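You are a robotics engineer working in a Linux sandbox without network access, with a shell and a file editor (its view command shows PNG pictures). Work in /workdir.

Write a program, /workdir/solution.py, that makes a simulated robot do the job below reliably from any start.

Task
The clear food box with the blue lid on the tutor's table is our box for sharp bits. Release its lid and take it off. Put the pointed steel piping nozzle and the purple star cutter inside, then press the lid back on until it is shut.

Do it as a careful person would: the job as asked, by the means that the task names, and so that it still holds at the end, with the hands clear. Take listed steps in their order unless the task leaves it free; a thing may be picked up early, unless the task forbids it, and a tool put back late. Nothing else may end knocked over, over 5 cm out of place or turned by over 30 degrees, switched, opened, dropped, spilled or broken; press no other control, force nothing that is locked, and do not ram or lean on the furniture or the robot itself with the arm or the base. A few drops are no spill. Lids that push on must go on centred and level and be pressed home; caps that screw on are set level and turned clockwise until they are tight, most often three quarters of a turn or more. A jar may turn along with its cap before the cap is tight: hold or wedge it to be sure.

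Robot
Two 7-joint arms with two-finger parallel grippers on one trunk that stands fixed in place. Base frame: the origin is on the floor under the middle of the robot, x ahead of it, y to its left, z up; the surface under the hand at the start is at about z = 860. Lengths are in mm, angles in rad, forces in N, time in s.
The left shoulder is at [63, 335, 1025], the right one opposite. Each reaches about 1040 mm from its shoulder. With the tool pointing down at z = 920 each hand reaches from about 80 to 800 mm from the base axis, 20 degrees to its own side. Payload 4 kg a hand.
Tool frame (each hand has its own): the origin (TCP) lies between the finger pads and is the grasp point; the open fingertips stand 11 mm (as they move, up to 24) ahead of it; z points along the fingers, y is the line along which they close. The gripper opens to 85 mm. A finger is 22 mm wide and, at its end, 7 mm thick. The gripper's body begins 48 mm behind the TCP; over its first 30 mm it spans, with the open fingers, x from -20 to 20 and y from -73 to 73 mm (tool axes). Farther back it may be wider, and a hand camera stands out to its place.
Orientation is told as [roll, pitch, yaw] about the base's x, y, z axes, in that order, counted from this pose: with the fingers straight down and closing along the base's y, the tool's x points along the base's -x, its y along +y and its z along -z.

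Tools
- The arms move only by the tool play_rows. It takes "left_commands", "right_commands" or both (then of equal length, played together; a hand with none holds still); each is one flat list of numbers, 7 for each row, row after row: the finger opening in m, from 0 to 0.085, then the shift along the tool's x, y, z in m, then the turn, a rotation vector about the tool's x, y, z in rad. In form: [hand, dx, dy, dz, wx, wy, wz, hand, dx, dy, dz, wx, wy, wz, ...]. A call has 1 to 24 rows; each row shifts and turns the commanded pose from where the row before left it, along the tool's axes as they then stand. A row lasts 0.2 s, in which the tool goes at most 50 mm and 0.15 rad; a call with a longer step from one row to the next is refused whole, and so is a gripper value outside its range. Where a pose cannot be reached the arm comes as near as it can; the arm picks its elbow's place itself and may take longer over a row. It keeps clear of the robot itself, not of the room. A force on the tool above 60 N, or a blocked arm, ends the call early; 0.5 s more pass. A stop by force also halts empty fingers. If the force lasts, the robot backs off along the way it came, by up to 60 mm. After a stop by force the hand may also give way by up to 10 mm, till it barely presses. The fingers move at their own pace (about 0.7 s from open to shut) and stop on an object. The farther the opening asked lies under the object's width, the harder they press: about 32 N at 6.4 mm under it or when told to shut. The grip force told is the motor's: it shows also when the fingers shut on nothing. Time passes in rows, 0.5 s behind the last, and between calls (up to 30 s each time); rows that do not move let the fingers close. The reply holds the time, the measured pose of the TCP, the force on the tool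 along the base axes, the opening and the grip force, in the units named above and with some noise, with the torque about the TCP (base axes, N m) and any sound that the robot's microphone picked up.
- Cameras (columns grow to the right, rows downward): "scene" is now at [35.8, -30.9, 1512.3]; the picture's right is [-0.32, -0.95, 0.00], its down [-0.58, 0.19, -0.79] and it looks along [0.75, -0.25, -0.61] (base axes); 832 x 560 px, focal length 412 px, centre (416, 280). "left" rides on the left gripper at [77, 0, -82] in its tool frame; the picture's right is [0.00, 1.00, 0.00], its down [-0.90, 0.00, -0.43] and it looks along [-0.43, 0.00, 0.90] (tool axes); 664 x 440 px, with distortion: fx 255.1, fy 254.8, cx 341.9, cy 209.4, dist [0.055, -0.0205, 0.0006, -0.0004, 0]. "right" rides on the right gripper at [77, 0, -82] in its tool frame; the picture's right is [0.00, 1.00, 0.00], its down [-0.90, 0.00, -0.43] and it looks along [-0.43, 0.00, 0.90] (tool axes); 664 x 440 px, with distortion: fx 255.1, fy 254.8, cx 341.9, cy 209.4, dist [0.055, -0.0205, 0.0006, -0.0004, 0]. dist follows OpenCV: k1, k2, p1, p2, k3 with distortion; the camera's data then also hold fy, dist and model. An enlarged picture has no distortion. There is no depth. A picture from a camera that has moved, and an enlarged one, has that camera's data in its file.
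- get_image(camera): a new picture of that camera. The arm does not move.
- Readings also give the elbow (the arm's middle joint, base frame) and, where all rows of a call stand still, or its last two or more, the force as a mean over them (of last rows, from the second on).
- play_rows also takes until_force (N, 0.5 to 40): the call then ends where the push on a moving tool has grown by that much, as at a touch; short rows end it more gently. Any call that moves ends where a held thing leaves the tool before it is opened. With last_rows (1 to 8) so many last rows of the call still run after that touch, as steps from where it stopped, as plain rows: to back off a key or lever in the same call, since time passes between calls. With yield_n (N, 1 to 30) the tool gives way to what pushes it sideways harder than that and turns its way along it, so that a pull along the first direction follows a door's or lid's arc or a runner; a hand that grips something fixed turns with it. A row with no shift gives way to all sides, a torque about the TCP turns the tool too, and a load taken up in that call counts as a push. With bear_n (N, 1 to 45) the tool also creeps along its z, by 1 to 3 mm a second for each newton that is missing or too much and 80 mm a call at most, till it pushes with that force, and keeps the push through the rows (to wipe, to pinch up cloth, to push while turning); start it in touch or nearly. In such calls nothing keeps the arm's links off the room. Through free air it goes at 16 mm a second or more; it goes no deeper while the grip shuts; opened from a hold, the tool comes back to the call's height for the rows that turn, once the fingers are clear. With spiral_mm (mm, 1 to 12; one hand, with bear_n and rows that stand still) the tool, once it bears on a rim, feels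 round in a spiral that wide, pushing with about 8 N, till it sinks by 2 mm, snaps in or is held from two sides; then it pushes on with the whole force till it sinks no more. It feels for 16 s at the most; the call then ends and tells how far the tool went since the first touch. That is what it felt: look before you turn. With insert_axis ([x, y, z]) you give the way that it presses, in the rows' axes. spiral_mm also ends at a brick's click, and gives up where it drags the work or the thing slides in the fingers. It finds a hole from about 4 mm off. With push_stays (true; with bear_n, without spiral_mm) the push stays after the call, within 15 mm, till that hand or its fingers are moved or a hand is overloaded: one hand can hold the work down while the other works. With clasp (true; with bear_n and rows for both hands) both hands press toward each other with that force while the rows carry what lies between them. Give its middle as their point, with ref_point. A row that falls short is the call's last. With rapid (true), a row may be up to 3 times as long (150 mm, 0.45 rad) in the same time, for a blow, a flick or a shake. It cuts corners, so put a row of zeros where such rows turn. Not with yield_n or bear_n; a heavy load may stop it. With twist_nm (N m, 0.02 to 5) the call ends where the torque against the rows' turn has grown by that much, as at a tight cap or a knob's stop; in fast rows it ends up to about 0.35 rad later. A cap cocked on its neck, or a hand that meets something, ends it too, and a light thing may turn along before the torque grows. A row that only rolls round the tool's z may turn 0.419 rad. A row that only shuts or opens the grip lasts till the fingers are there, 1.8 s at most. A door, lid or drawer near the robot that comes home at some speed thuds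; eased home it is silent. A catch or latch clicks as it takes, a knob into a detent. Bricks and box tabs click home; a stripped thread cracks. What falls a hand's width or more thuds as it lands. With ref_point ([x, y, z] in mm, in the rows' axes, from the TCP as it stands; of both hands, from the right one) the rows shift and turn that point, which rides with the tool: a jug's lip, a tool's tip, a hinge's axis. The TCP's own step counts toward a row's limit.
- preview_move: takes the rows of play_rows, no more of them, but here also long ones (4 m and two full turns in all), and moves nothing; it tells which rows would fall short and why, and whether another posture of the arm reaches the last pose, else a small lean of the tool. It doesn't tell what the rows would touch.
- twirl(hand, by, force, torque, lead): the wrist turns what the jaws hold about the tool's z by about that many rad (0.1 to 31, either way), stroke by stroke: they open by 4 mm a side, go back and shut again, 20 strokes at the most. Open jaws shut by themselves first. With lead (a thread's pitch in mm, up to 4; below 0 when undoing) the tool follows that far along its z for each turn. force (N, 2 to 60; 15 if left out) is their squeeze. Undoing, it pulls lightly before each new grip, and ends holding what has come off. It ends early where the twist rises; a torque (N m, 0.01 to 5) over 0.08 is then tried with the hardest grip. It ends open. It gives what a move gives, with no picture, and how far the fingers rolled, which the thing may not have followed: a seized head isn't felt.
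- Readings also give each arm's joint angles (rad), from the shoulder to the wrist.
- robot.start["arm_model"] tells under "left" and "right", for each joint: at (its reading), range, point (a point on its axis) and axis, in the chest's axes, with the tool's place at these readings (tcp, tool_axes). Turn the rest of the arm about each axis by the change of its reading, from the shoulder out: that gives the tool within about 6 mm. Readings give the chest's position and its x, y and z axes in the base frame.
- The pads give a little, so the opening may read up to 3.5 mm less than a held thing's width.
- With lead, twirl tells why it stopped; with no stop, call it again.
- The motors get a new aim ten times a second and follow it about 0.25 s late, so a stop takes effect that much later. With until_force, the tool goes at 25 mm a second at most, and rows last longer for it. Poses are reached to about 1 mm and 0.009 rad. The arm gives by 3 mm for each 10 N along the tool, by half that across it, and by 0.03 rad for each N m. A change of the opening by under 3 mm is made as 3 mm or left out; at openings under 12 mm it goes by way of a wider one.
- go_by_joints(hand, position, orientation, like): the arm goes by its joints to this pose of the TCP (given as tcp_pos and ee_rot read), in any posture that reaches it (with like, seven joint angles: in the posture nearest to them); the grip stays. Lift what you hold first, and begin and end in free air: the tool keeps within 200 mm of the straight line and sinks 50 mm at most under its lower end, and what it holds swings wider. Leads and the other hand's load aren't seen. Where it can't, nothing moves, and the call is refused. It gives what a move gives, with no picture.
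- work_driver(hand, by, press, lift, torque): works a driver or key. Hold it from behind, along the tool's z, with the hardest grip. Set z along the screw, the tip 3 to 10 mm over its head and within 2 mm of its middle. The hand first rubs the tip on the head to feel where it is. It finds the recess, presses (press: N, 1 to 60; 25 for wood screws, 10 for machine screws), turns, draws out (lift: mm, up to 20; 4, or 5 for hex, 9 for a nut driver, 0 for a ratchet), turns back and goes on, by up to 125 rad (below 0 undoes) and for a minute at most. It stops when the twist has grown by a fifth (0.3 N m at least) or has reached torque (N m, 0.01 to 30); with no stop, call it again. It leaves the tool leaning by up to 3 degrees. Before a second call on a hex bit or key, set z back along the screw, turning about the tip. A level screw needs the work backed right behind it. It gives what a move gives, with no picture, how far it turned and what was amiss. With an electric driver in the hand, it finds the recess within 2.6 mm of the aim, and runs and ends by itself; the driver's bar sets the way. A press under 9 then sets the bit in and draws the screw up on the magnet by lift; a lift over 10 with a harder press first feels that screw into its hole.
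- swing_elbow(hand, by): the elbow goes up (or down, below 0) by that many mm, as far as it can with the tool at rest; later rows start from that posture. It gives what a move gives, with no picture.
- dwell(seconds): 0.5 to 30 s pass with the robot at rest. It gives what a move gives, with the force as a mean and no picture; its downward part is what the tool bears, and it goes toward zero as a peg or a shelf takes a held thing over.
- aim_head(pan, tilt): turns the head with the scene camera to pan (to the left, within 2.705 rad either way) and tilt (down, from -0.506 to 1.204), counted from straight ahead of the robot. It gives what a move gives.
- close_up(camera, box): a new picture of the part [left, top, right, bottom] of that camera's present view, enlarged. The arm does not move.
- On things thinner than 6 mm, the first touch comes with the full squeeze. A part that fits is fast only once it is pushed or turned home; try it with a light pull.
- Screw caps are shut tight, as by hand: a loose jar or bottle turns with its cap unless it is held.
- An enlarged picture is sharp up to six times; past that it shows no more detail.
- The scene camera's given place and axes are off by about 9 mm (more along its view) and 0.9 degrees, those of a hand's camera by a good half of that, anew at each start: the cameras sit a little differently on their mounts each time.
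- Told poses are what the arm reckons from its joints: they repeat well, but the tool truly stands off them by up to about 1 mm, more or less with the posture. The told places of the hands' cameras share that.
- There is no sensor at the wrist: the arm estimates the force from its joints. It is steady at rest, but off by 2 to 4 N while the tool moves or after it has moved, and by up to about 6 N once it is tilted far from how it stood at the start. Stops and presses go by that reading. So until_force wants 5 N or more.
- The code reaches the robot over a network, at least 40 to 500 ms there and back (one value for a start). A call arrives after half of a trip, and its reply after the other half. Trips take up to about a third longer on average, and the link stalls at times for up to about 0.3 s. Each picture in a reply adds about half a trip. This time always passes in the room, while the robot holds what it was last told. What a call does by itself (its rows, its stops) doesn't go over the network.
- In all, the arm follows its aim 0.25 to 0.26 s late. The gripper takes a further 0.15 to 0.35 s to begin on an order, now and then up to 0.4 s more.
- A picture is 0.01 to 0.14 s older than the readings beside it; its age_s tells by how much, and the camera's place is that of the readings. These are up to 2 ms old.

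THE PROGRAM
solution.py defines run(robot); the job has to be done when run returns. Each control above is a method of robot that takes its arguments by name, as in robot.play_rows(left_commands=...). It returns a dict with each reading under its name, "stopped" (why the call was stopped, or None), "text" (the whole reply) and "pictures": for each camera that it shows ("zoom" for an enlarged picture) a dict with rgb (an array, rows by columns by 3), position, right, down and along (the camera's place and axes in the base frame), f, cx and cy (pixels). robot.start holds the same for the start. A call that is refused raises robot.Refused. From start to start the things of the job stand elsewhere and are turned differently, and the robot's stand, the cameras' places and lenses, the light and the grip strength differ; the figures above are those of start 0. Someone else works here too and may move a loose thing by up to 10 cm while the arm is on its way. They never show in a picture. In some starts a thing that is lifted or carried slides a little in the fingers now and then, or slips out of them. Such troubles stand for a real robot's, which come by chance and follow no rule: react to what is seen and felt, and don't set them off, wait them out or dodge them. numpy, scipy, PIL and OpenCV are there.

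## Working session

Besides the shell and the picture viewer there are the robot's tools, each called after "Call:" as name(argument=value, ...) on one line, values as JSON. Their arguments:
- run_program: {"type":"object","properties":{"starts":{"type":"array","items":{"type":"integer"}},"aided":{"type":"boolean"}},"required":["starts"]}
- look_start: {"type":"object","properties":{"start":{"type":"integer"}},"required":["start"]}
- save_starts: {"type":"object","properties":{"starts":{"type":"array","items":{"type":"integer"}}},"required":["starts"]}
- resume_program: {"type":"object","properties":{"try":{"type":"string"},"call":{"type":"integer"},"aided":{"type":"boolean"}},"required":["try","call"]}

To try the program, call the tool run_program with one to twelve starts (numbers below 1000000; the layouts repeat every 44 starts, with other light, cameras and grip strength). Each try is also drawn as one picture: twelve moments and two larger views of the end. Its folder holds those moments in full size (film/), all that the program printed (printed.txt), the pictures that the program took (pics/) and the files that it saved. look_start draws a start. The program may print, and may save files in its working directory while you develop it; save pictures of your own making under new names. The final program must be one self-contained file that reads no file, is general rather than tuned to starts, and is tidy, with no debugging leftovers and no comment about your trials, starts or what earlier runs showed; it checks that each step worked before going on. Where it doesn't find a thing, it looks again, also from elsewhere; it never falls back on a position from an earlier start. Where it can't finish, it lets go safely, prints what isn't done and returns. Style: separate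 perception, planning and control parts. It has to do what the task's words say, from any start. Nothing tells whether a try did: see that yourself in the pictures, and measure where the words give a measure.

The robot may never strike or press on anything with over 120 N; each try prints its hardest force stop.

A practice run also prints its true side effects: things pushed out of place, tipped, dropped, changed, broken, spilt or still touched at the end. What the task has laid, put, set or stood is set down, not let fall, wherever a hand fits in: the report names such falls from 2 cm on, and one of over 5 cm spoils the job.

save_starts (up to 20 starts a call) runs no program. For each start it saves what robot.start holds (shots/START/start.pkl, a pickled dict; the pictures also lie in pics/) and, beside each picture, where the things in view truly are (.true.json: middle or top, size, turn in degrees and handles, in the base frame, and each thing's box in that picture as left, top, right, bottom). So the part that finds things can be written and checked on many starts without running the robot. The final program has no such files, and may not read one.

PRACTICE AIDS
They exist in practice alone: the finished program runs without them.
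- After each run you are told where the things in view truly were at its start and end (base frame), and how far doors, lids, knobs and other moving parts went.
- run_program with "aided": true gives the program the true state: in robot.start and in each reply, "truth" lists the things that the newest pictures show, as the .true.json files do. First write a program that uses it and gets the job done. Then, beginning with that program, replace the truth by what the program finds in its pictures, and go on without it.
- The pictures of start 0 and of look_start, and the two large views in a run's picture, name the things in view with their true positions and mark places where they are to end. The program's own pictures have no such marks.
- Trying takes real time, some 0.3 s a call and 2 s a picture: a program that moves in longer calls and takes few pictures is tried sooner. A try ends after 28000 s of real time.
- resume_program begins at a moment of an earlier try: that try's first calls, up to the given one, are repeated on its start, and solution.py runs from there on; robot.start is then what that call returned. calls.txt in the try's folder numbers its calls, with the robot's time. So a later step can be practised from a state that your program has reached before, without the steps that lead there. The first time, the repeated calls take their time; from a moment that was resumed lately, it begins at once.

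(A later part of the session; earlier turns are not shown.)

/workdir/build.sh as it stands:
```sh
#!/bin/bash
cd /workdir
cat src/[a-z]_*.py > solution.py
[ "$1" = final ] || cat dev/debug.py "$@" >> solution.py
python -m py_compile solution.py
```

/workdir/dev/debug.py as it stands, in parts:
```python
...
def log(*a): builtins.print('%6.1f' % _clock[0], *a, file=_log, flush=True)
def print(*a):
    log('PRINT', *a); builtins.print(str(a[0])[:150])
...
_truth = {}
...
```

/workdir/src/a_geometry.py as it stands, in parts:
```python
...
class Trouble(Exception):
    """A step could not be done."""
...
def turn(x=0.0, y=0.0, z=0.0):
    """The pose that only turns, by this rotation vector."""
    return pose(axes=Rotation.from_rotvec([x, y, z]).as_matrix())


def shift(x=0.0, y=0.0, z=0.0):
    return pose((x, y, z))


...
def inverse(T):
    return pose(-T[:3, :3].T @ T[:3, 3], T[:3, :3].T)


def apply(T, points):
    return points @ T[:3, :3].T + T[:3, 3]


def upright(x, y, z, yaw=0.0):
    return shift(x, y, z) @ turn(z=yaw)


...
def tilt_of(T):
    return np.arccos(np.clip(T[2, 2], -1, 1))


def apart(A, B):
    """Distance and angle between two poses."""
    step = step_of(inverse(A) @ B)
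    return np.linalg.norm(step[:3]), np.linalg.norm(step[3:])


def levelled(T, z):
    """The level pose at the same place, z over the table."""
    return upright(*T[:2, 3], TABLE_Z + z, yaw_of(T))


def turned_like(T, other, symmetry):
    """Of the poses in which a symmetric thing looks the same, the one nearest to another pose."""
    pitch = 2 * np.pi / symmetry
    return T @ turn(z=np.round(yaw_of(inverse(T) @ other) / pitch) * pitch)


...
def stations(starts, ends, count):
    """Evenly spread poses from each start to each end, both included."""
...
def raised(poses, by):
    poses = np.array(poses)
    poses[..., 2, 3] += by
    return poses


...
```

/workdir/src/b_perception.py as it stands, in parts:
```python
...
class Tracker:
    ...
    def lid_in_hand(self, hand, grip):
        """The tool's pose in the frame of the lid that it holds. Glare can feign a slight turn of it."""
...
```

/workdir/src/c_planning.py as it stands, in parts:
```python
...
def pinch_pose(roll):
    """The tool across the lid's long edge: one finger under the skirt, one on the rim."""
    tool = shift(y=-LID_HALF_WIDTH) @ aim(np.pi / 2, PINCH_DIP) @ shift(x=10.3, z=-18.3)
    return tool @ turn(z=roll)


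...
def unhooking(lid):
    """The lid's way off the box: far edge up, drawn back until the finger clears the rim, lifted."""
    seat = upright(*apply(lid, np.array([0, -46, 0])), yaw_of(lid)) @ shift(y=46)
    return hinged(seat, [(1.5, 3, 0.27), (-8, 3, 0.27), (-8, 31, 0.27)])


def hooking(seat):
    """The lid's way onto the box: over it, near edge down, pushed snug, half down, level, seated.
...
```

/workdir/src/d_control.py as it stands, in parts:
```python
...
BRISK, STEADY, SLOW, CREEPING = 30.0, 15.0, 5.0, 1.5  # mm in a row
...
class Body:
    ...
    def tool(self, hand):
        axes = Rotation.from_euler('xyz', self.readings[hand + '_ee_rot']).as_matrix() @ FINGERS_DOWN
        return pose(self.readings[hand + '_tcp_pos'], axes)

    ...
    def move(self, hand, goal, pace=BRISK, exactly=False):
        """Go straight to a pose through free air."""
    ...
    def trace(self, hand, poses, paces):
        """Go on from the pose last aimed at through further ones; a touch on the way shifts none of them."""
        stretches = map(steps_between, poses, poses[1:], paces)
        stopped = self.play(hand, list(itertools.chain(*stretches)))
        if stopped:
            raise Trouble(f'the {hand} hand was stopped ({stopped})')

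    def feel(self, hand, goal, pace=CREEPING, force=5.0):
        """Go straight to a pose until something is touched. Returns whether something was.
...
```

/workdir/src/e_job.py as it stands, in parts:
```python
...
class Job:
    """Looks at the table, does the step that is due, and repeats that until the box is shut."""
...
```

View /tmp/m1.png

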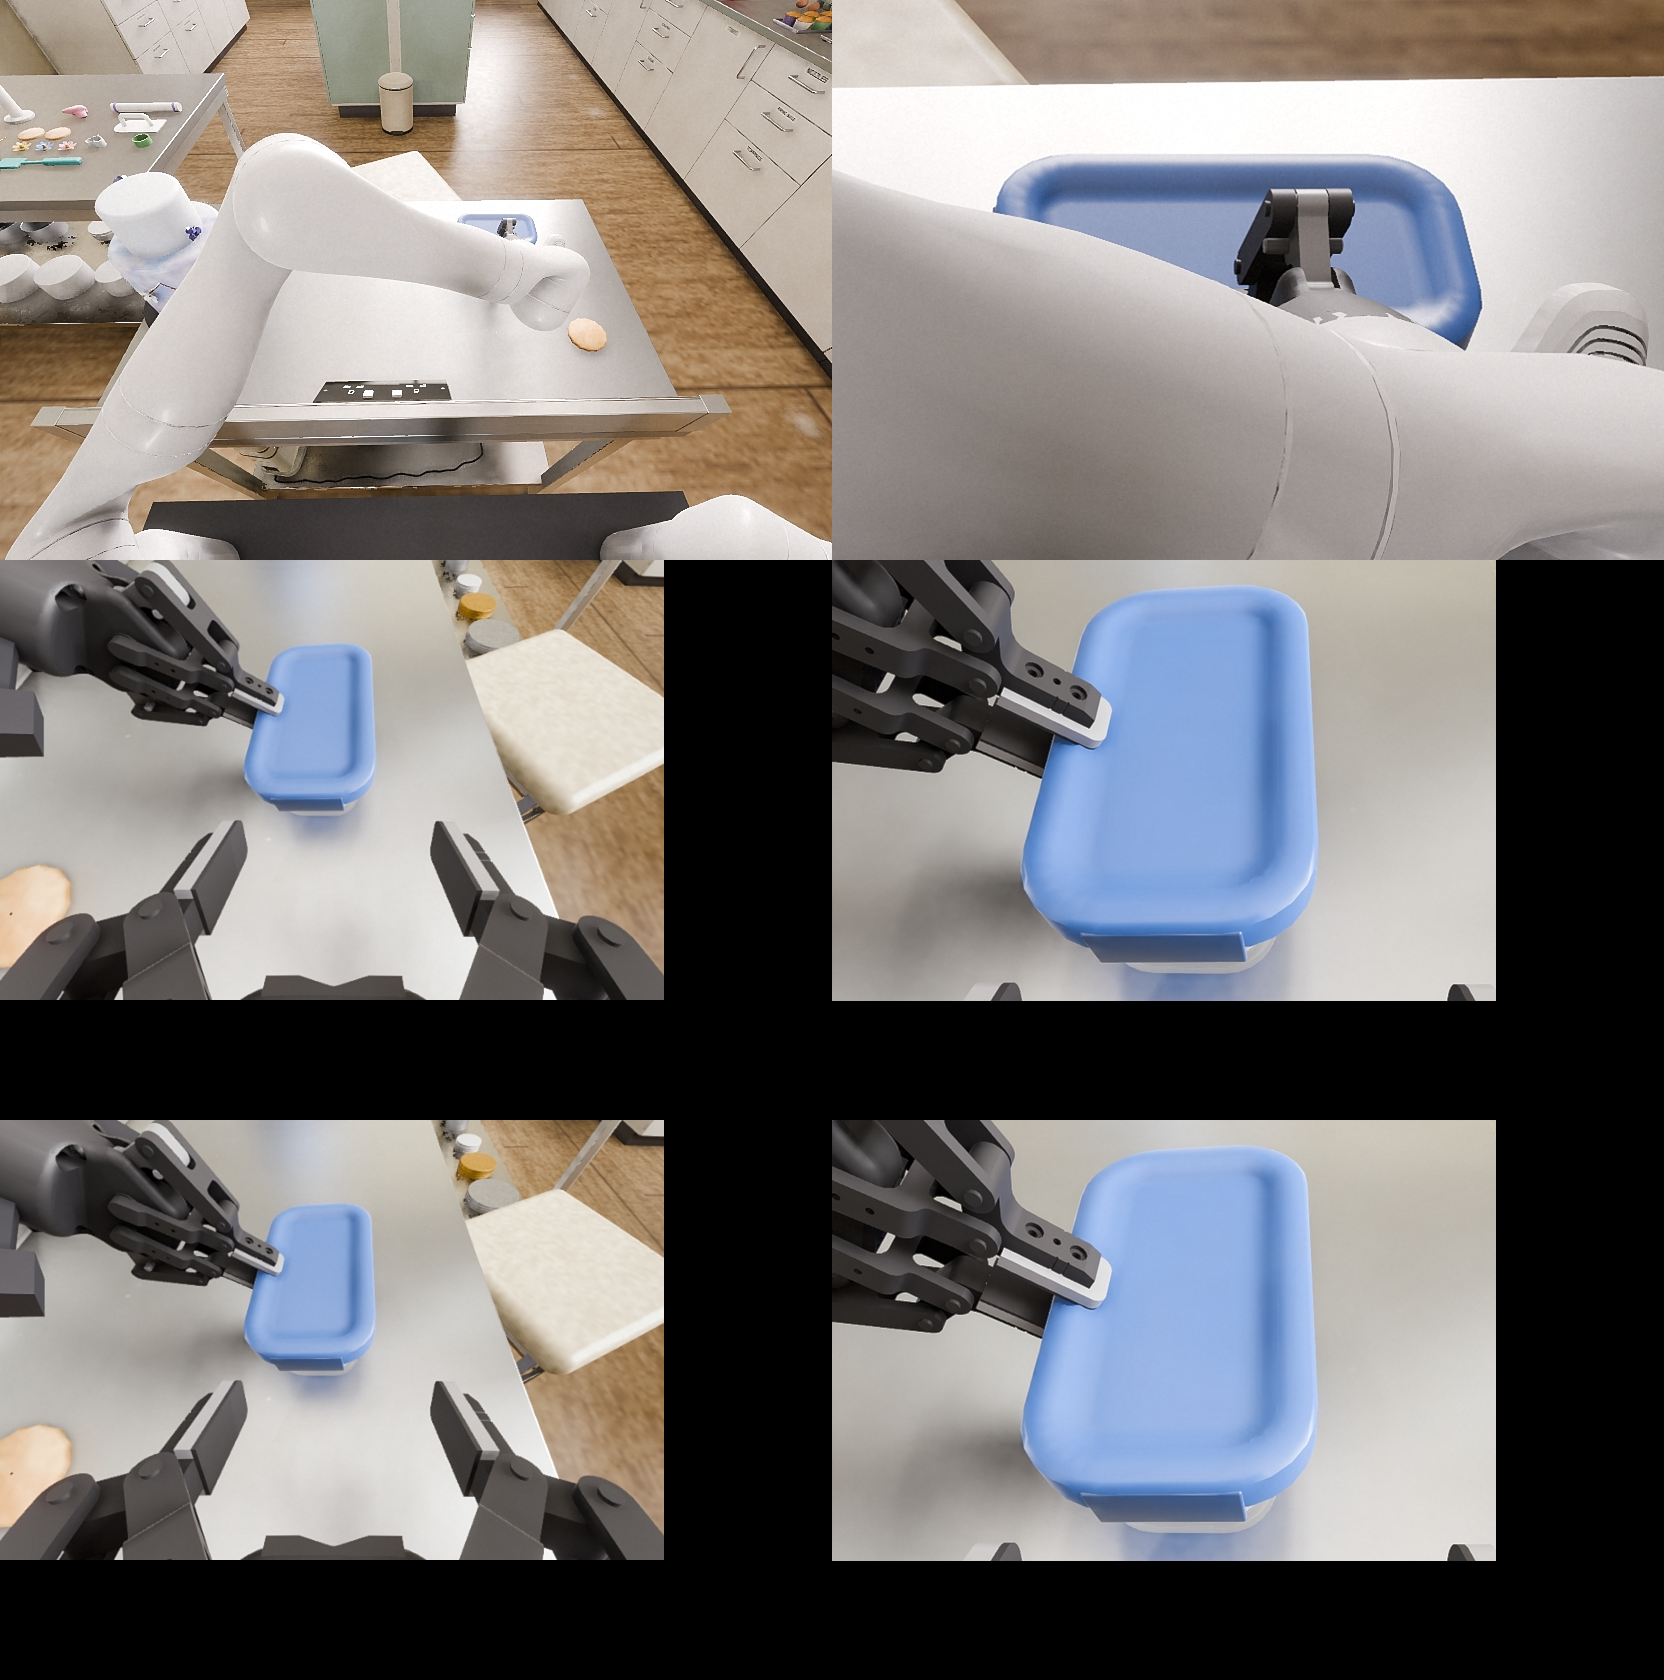

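```bash
cd /workdir; cat > dev/seatrig.py <<'EOF'
# many seatings in one aided run, without letting go; VARIANTS, TRIALS, SIGMA come after this file
ATTEMPTS = 25
_rig=dict(k=0,home=None,rng=None,e=None,tally={})
def stage_poses(seat,rows):
    return np.array([seat@shift(x=x)@turn(z=yaw)@shift(y=y-46,z=z)@turn(x=t)@shift(y=46) for x,y,z,t,yaw in rows])
def staged(rows,paces=None):
    """rows: (x, y, z, tilt, yaw)"""
    def f(job,hand,seat,held):
        b=job.body; P=stage_poses(seat,rows)@held
        b.move(hand,raised(P[0],19.5),SLOW,exactly=True)
        if b.feel(hand,P[0]) and apart(b.tool(hand),P[0])[0]>=3: return False
        b.trace(hand,P[:-1],paces or [CREEPING]*len(rows)); b.feel(hand,P[-1]); return True
    return f
def true_seat(like):
    B=_truth['box']; return turned_like(upright(*B[0][:2],913,np.radians(B[1])),like,2)
_hook=Job.hook_lid
def hook_lid(self,plan):
    b,hand,held=self.body,plan.hand,plan.grip; names=list(VARIANTS)
    if _rig['rng'] is None:
        _rig['rng']=np.random.default_rng(int(abs(plan.spot[0,3])*1000)); _rig['home']=true_seat(plan.spot)
    nominal=min([pinch_pose(r) for r in (-np.pi/2,np.pi/2)],key=lambda g:apart(g,held)[1])
    home=turned_like(_rig['home'],plan.spot,2)
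    while _rig['k']<TRIALS*len(names):
        held=self.tracker.lid_in_hand(hand,held); B=_truth['box']
        if B[0][2]>891 or B[2]>1:
            log('   ## box is up',B); print('box up'); _rig['k']=10**6; b.move(hand,raised(b.tool(hand),-28),SLOW); raise SystemExit
        if apart(held,nominal)[1]>0.12 or apart(held,nominal)[0]>7: log('   ## slid'); return False
        k=_rig['k']; _rig['k']+=1
        if k%len(names)==0: _rig['e']=_rig['rng'].normal(size=5)*SIGMA; _rig['order']=_rig['rng'].permutation(names)
        e,name=_rig['e'],_rig['order'][k%len(names)]
        seat=true_seat(home); spoilt=seat@upright(*e[:4])@turn(y=e[4])
        b.move(hand,hooking(seat)[0]@held,STEADY)
        went=VARIANTS[name](self,hand,spoilt,held); ok=False; own=None
        if went:
            own=b.tool(hand)@inverse(self.tracker.lid_in_hand(hand,held)); L,B2=_truth['lid'],_truth['box']
            ok=L[0][2]<=923 and L[2]<=2
            if self.tracker.lid_shut: log('   ## snapped',name); raise Trouble('snapped')
            log('   ## trial',name,'Y' if ok else 'n',np.round(e*[1,1,1,57.3,57.3],1).tolist(),'lid',L[:3],'box',B2[:3],'moved',np.round(apply(inverse(seat),np.array(B2[0]))[:2]).tolist(),'own z %.1f tilt %.1f'%(own[2,3],np.degrees(tilt_of(own))),'rest %.1f'%(b.tool(hand)@inverse(held))[2,3])
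            now=true_seat(home)
            if ok:
                back=(home@inverse(now)); share=stations(now[None],home[None],20)[0][min(20,int(20*30/max(apart(now,home)[0],1)))]
                b.move(hand,raised(share@inverse(now)@b.tool(hand),0.7),3.0)
            lid=b.tool(hand)@inverse(held)
            for T in unhooking(levelled(lid,53))@held: b.move(hand,T,SLOW)
        else:
            log('   ## trial',name,'-',np.round(e*[1,1,1,57.3,57.3],1).tolist()); b.move(hand,raised(b.tool(hand),20),SLOW)
        _rig['tally'].setdefault(str(name),[]).append('-' if not went else 'Y' if ok else 'n')
    raise SystemExit
Job.hook_lid=hook_lid
_run0=_run
def _run(robot):
    try: _run0(robot)
    except SystemExit: pass
    print(' '.join(n+':'+''.join(v) for n,v in sorted(_rig['tally'].items())))
C=CREEPING
V0=staged([(0,-8,1.5,.27,0),(0,2,1.5,.27,0),(0,3,2,.14,0),(0,8,2.5,0,0),(0,8.5,0,-.02,0)],[C,2*C,2*C])
EOF
cat > /tmp/v.py <<'EOF'
SIGMA=np.array([1.6,1.2,0.9,0.02,0.009]); TRIALS=8
VARIANTS=dict(v0=V0,
 low=staged([(0,-8,0,.27,0),(0,5,0,.27,0),(0,6.5,.3,.14,0),(0,10,.7,0,0),(0,10.5,-.5,-.02,0)],[C,2*C,2*C]),
 zig=staged([(0,-8,.5,.27,0),(0,1,.5,.27,0),(3.5,2.5,.5,.23,0),(-3.5,4.5,.5,.18,0),(2,6.5,.5,.14,0),(-1,8,.5,.11,0),(0,11,1,0,0),(0,11.5,-.5,-.02,0)]),
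 late=staged([(0,-8,.5,.27,0),(0,2,.5,.27,0),(0,3.5,.5,.14,0),(0,6,.5,.06,0),(4,8,.5,.04,0),(-4,11,.5,.02,0),(0,13,.5,0,0),(0,13.5,-.5,-.02,0)]))
EOF
./build.sh dev/seatrig.py /tmp/v.py
```

```text
(no output)
```

Call:
run_program(starts=[2008,31022,456789,2000,2002,2003,2005,2006], aided=true)

```text
start 2008: the program ran to its end; ended at 1758 s after 854 calls; force stops 0; side effects: none; picture: runs/066_start2008/film.png
truly, at the start (base frame, mm): food box middle [630.0, -178.0, 890.0], turned 90.0 degrees; used piping nozzle middle [479.0, 168.0, 881.0], turned 133.0 degrees; star cookie cutter middle [736.0, -301.0, 870.0], turned -52.0 degrees; right tutor socket switch middle [272.0, 77.0, 931.0], turned to -7.0 degrees (shut -7.0, open 7.0); left tutor socket switch middle [272.0, 33.0, 931.0], turned to -7.0 degrees (shut -7.0, open 7.0); plain cookie middle [410.0, -328.0, 864.0], turned 90.0 degrees; lid middle [630.0, -178.0, 919.0], turned 90.0 degrees; two-tier marbled cake middle [525.0, 435.0, 991.0], turned 90.0 degrees
truly, at the end (base frame, mm): food box middle [674.0, -170.0, 890.0], turned 90.0 degrees; used piping nozzle middle [675.0, -114.0, 885.0], turned 148.0 degrees; star cookie cutter middle [679.0, -182.0, 874.0], turned -70.0 degrees; two-tier marbled cake middle [525.0, 435.0, 991.0], turned 90.0 degrees; plain cookie middle [410.0, -328.0, 864.0], turned 90.0 degrees
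truly, parts that move: right tutor socket switch turns from -7 (shut) to 7 (open) degrees: -7 at the start, -7 to -7 on the way, -7 at the end; left tutor socket switch turns from -7 (shut) to 7 (open) degrees: -7 at the start, -7 to -7 on the way, -7 at the end
Trouble: the lid has not gone onto the box.
Trouble: the lid has not gone onto the box.
Trouble: the lid has not gone onto the box.
Trouble: the lid has not gone onto the box.
Trouble: the lid has not gone onto the box.
Trouble: the lid has not gone onto the box.
Trouble: the lid has not gone onto the box.
Trouble: no hand has a free route.
Trouble: no hand has a free route.
Trouble: no hand has a free route.
Trouble: no hand has a free route.
Trouble: no hand has a free route.
Trouble: no hand has a free route.
Trouble: no hand has a free route.
Trouble: no hand has a free route.
Trouble: no hand has a free route.
Trouble: no hand has a free route.
Trouble: no hand has a free route.
Trouble: no hand has a free route.
Trouble: no hand has a free route.
Trouble: no hand has a free route.
Trouble: no hand has a free route.
Not done: the lid is not shut.
late:nYYnYYnY low:YYYnYYYn v0:-nnYYnn zig:YYnYYYn

start 31022: the program ran to its end; ended at 1187 s after 667 calls; force stops 0; side effects: food box/cap is still touched; picture: runs/066_start31022/film.png
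truly, at the start (base frame, mm): food box middle [680.0, 108.0, 890.0], turned 90.0 degrees; used piping nozzle middle [580.0, 285.0, 881.0], turned 30.0 degrees; star cookie cutter middle [633.0, -286.0, 870.0], turned -44.0 degrees; plain cookie middle [460.0, -42.0, 864.0], turned 90.0 degrees; right tutor socket switch middle [322.0, 127.0, 931.0], turned to -7.0 degrees (shut -7.0, open 7.0); left tutor socket switch middle [322.0, 83.0, 931.0], turned to -7.0 degrees (shut -7.0, open 7.0); lid middle [680.0, 108.0, 919.0], turned 90.0 degrees; two-tier marbled cake middle [575.0, 485.0, 991.0], turned 90.0 degrees
truly, at the end (base frame, mm): food box middle [725.0, 115.0, 890.0], turned 98.0 degrees; star cookie cutter middle [729.0, 106.0, 874.0], turned -62.0 degrees; lid middle [707.0, 111.0, 968.0], turned 103.0 degrees; plain cookie middle [460.0, -42.0, 864.0], turned 90.0 degrees; left tutor socket switch middle [322.0, 83.0, 931.0], turned to -7.0 degrees (shut -7.0, open 7.0); right tutor socket switch middle [322.0, 127.0, 931.0], turned to -7.0 degrees (shut -7.0, open 7.0); two-tier marbled cake middle [575.0, 485.0, 991.0], turned 90.0 degrees
truly, parts that move: right tutor socket switch turns from -7 (shut) to 7 (open) degrees: -7 at the start, -7 to -7 on the way, -7 at the end; left tutor socket switch turns from -7 (shut) to 7 (open) degrees: -7 at the start, -7 to -7 on the way, -7 at the end
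Trouble: the lid has not gone onto the box.
Trouble: the lid has not gone onto the box.
Trouble: the lid has not gone onto the box.
late:YYnYYYYn low:YYYYYYY- v0:nYnnYYYn zig:YYYYYY--

start 456789: the program ran to its end; ended at 863 s after 468 calls; force stops 0; side effects: food box was pushed out of place; food box is still touched; food box/cap is still touched; picture: runs/066_start456789/film.png
truly, at the start (base frame, mm): food box middle [630.0, -128.0, 890.0], turned 90.0 degrees; used piping nozzle middle [575.0, 98.0, 881.0], turned -176.0 degrees; star cookie cutter middle [519.0, -232.0, 870.0], turned -38.0 degrees; right tutor socket switch middle [272.0, 77.0, 931.0], turned to -7.0 degrees (shut -7.0, open 7.0); left tutor socket switch middle [272.0, 33.0, 931.0], turned to -7.0 degrees (shut -7.0, open 7.0); lid middle [630.0, -128.0, 919.0], turned 90.0 degrees; two-tier marbled cake middle [525.0, 435.0, 991.0], turned 90.0 degrees; plain cookie middle [410.0, -278.0, 864.0], turned 90.0 degrees
truly, at the end (base frame, mm): food box middle [684.0, -123.0, 890.0], turned 88.0 degrees; used piping nozzle middle [706.0, -83.0, 885.0], turned -100.0 degrees; star cookie cutter middle [694.0, -140.0, 874.0], turned -28.0 degrees; lid middle [680.0, -122.0, 936.0], turned 88.0 degrees; plain cookie middle [410.0, -278.0, 864.0], turned 90.0 degrees; left tutor socket switch middle [272.0, 33.0, 931.0], turned to -7.0 degrees (shut -7.0, open 7.0); right tutor socket switch middle [272.0, 77.0, 931.0], turned to -7.0 degrees (shut -7.0, open 7.0)
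truly, parts that move: right tutor socket switch turns from -7 (shut) to 7 (open) degrees: -7 at the start, -7 to -7 on the way, -7 at the end; left tutor socket switch turns from -7 (shut) to 7 (open) degrees: -7 at the start, -7 to -7 on the way, -7 at the end
Trouble: the right hand lost what it held.
Trouble: the lid has not gone onto the box.
Trouble: the lid has not gone onto the box.
Trouble: the lid has slid in the fingers.
box up
late:Yn-Y low:Yn- v0:YYn zig:Y--

start 2000: the program ran to its end; ended at 1571 s after 818 calls; force stops 0; side effects: food box/cap is still touched; picture: runs/066_start2000/film.png
truly, at the start (base frame, mm): food box middle [628.0, -20.0, 890.0], turned 90.0 degrees; used piping nozzle middle [472.0, -6.0, 881.0], turned 147.0 degrees; star cookie cutter middle [706.0, -222.0, 870.0], turned -162.0 degrees; right tutor socket switch middle [322.0, 77.0, 931.0], turned to -7.0 degrees (shut -7.0, open 7.0); left tutor socket switch middle [322.0, 33.0, 931.0], turned to -7.0 degrees (shut -7.0, open 7.0); plain cookie middle [408.0, -170.0, 864.0], turned 90.0 degrees; lid middle [628.0, -20.0, 919.0], turned 90.0 degrees; two-tier marbled cake middle [575.0, 435.0, 991.0], turned 90.0 degrees
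truly, at the end (base frame, mm): food box middle [631.0, -18.0, 890.0], turned 89.0 degrees; used piping nozzle middle [621.0, -76.0, 885.0], turned 131.0 degrees; star cookie cutter middle [619.0, -3.0, 874.0], turned -146.0 degrees; lid middle [617.0, -18.0, 964.0], turned 89.0 degrees; plain cookie middle [408.0, -170.0, 864.0], turned 90.0 degrees; right tutor socket switch middle [322.0, 77.0, 931.0], turned to -7.0 degrees (shut -7.0, open 7.0); two-tier marbled cake middle [575.0, 435.0, 991.0], turned 90.0 degrees
truly, parts that move: right tutor socket switch turns from -7 (shut) to 7 (open) degrees: -7 at the start, -7 to -7 on the way, -7 at the end; left tutor socket switch turns from -7 (shut) to 7 (open) degrees: -7 at the start, -7 to -7 on the way, -7 at the end
Trouble: the lid has not gone onto the box.
Trouble: the lid has not gone onto the box.
Trouble: the lid has not gone onto the box.
Trouble: the lid has not gone onto the box.
Trouble: the lid has not gone onto the box.
Trouble: the lid has not gone onto the box.
Trouble: the lid has not gone onto the box.
late:n-YYYY-Y low:n--nYY-Y v0:n-nnYn-Y zig:n--nY--Y

start 2002: the program ran to its end; ended at 1464 s after 831 calls; force stops 0; side effects: food box/cap is still touched; picture: runs/066_start2002/film.png
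truly, at the start (base frame, mm): food box middle [578.0, 30.0, 890.0], turned 90.0 degrees; used piping nozzle middle [670.0, 297.0, 881.0], turned -29.0 degrees; star cookie cutter middle [355.0, -286.0, 870.0], turned 18.0 degrees; right tutor socket switch middle [272.0, 127.0, 931.0], turned to -7.0 degrees (shut -7.0, open 7.0); left tutor socket switch middle [272.0, 83.0, 931.0], turned to -7.0 degrees (shut -7.0, open 7.0); plain cookie middle [358.0, -120.0, 864.0], turned 90.0 degrees; lid middle [578.0, 30.0, 919.0], turned 90.0 degrees; two-tier marbled cake middle [525.0, 485.0, 991.0], turned 90.0 degrees
truly, at the end (base frame, mm): food box middle [586.0, 33.0, 890.0], turned 91.0 degrees; used piping nozzle middle [586.0, -25.0, 885.0], turned -29.0 degrees; star cookie cutter middle [587.0, 52.0, 874.0], turned 39.0 degrees; lid middle [571.0, 32.0, 966.0], turned 91.0 degrees; plain cookie middle [358.0, -120.0, 864.0], turned 90.0 degrees; right tutor socket switch middle [272.0, 127.0, 931.0], turned to -7.0 degrees (shut -7.0, open 7.0)
truly, parts that move: right tutor socket switch turns from -7 (shut) to 7 (open) degrees: -7 at the start, -7 to -7 on the way, -7 at the end; left tutor socket switch turns from -7 (shut) to 7 (open) degrees: -7 at the start, -7 to -7 on the way, -7 at the end
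Trouble: the lid has not gone onto the box.
Trouble: the lid has not gone onto the box.
Trouble: the lid has not gone onto the box.
Trouble: the lid has not gone onto the box.
Trouble: the lid has not gone onto the box.
Trouble: the lid has not gone onto the box.
Trouble: the lid has not gone onto the box.
late:n--YYYYY low:-YY-YYYY v0:nYnnYnYn zig:-nnYYYYY

start 2003: the program ran to its end; ended at 1009 s after 589 calls; force stops 0; side effects: food box/cap is still touched; picture: runs/066_start2003/film.png
truly, at the start (base frame, mm): food box middle [630.0, -192.0, 890.0], turned 90.0 degrees; used piping nozzle middle [630.0, 155.0, 881.0], turned 149.0 degrees; star cookie cutter middle [598.0, -426.0, 870.0], turned 63.0 degrees; right tutor socket switch middle [272.0, 77.0, 931.0], turned to -7.0 degrees (shut -7.0, open 7.0); left tutor socket switch middle [272.0, 33.0, 931.0], turned to -7.0 degrees (shut -7.0, open 7.0); plain cookie middle [410.0, -342.0, 864.0], turned 90.0 degrees; lid middle [630.0, -192.0, 919.0], turned 90.0 degrees; two-tier marbled cake middle [525.0, 435.0, 991.0], turned 90.0 degrees
truly, at the end (base frame, mm): food box middle [631.0, -189.0, 890.0], turned 90.0 degrees; used piping nozzle middle [624.0, -131.0, 885.0], turned -163.0 degrees; star cookie cutter middle [629.0, -217.0, 874.0], turned 63.0 degrees; lid middle [620.0, -189.0, 964.0], turned 91.0 degrees; plain cookie middle [410.0, -342.0, 864.0], turned 90.0 degrees; left tutor socket switch middle [272.0, 33.0, 931.0], turned to -7.0 degrees (shut -7.0, open 7.0); right tutor socket switch middle [272.0, 77.0, 931.0], turned to -7.0 degrees (shut -7.0, open 7.0)
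truly, parts that move: right tutor socket switch turns from -7 (shut) to 7 (open) degrees: -7 at the start, -7 to -7 on the way, -7 at the end; left tutor socket switch turns from -7 (shut) to 7 (open) degrees: -7 at the start, -7 to -7 on the way, -7 at the end
Trouble: the lid has slid in the fingers.
late:YY-YYYYY low:YYnYYYYY v0:nYYYYYnY zig:YY-YYY-Y

start 2005: the program ran to its end; ended at 1701 s after 955 calls; force stops 0; side effects: food box was pushed out of place; food box/cap is still touched; picture: runs/066_start2005/film.png
truly, at the start (base frame, mm): food box middle [630.0, -128.0, 890.0], turned 90.0 degrees; used piping nozzle middle [575.0, 98.0, 881.0], turned -176.0 degrees; star cookie cutter middle [519.0, -232.0, 870.0], turned -38.0 degrees; right tutor socket switch middle [272.0, 77.0, 931.0], turned to -7.0 degrees (shut -7.0, open 7.0); left tutor socket switch middle [272.0, 33.0, 931.0], turned to -7.0 degrees (shut -7.0, open 7.0); plain cookie middle [410.0, -278.0, 864.0], turned 90.0 degrees; lid middle [630.0, -128.0, 919.0], turned 90.0 degrees
truly, at the end (base frame, mm): food box middle [746.0, -157.0, 890.0], turned 66.0 degrees; used piping nozzle middle [766.0, -104.0, 885.0], turned -134.0 degrees; star cookie cutter middle [739.0, -176.0, 874.0], turned -55.0 degrees; lid middle [713.0, -143.0, 985.0], turned 66.0 degrees; plain cookie middle [410.0, -278.0, 864.0], turned 90.0 degrees; two-tier marbled cake middle [525.0, 435.0, 991.0], turned 90.0 degrees; left tutor socket switch middle [272.0, 33.0, 931.0], turned to -7.0 degrees (shut -7.0, open 7.0); right tutor socket switch middle [272.0, 77.0, 931.0], turned to -7.0 degrees (shut -7.0, open 7.0)
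truly, parts that move: right tutor socket switch turns from -7 (shut) to 7 (open) degrees: -7 at the start, -7 to -7 on the way, -7 at the end; left tutor socket switch turns from -7 (shut) to 7 (open) degrees: -7 at the start, -7 to -7 on the way, -7 at the end
Trouble: the right fingers shut to 0 mm instead of 15.
Trouble: the right hand lost what it held.
Trouble: the lid has not gone onto the box.
Trouble: the lid has not gone onto the box.
Trouble: the lid has not gone onto the box.
Trouble: the lid has not gone onto the box.
Trouble: the lid has not gone onto the box.
Trouble: the lid has not gone onto the box.
Trouble: the lid has not gone onto the box.
Trouble: the lid has not gone onto the box.
Trouble: the lid has not gone onto the box.
late:-YYY-Y-n low:YYYnnYn- v0:YnYnnnn- zig:YYYYnYnn

start 2006: the program ran to its end; ended at 1044 s after 645 calls; force stops 0; side effects: food box/cap is still touched; picture: runs/066_start2006/film.png
truly, at the start (base frame, mm): food box middle [590.0, -20.0, 890.0], turned 90.0 degrees; used piping nozzle middle [500.0, 176.0, 881.0], turned -174.0 degrees; star cookie cutter middle [562.0, -327.0, 870.0], turned -102.0 degrees; right tutor socket switch middle [272.0, 77.0, 931.0], turned to -7.0 degrees (shut -7.0, open 7.0); plain cookie middle [370.0, -170.0, 864.0], turned 90.0 degrees; left tutor socket switch middle [272.0, 33.0, 931.0], turned to -7.0 degrees (shut -7.0, open 7.0); lid middle [590.0, -20.0, 919.0], turned 90.0 degrees; two-tier marbled cake middle [525.0, 435.0, 991.0], turned 90.0 degrees
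truly, at the end (base frame, mm): food box middle [591.0, -24.0, 890.0], turned 91.0 degrees; used piping nozzle middle [585.0, 35.0, 885.0], turned -157.0 degrees; star cookie cutter middle [585.0, -47.0, 874.0], turned -101.0 degrees; lid middle [576.0, -24.0, 966.0], turned 90.0 degrees; plain cookie middle [370.0, -170.0, 864.0], turned 90.0 degrees; left tutor socket switch middle [272.0, 33.0, 931.0], turned to -7.0 degrees (shut -7.0, open 7.0); right tutor socket switch middle [272.0, 77.0, 931.0], turned to -7.0 degrees (shut -7.0, open 7.0)
truly, parts that move: right tutor socket switch turns from -7 (shut) to 7 (open) degrees: -7 at the start, -7 to -7 on the way, -7 at the end; left tutor socket switch turns from -7 (shut) to 7 (open) degrees: -7 at the start, -7 to -7 on the way, -7 at the end
Trouble: the lid has not gone onto the box.
Trouble: the lid has not gone onto the box.
Trouble: the lid has not gone onto the box.
late:YY---YnY low:YYY--YnY v0:YYnn-YYn zig:-nY-YY-Y
```

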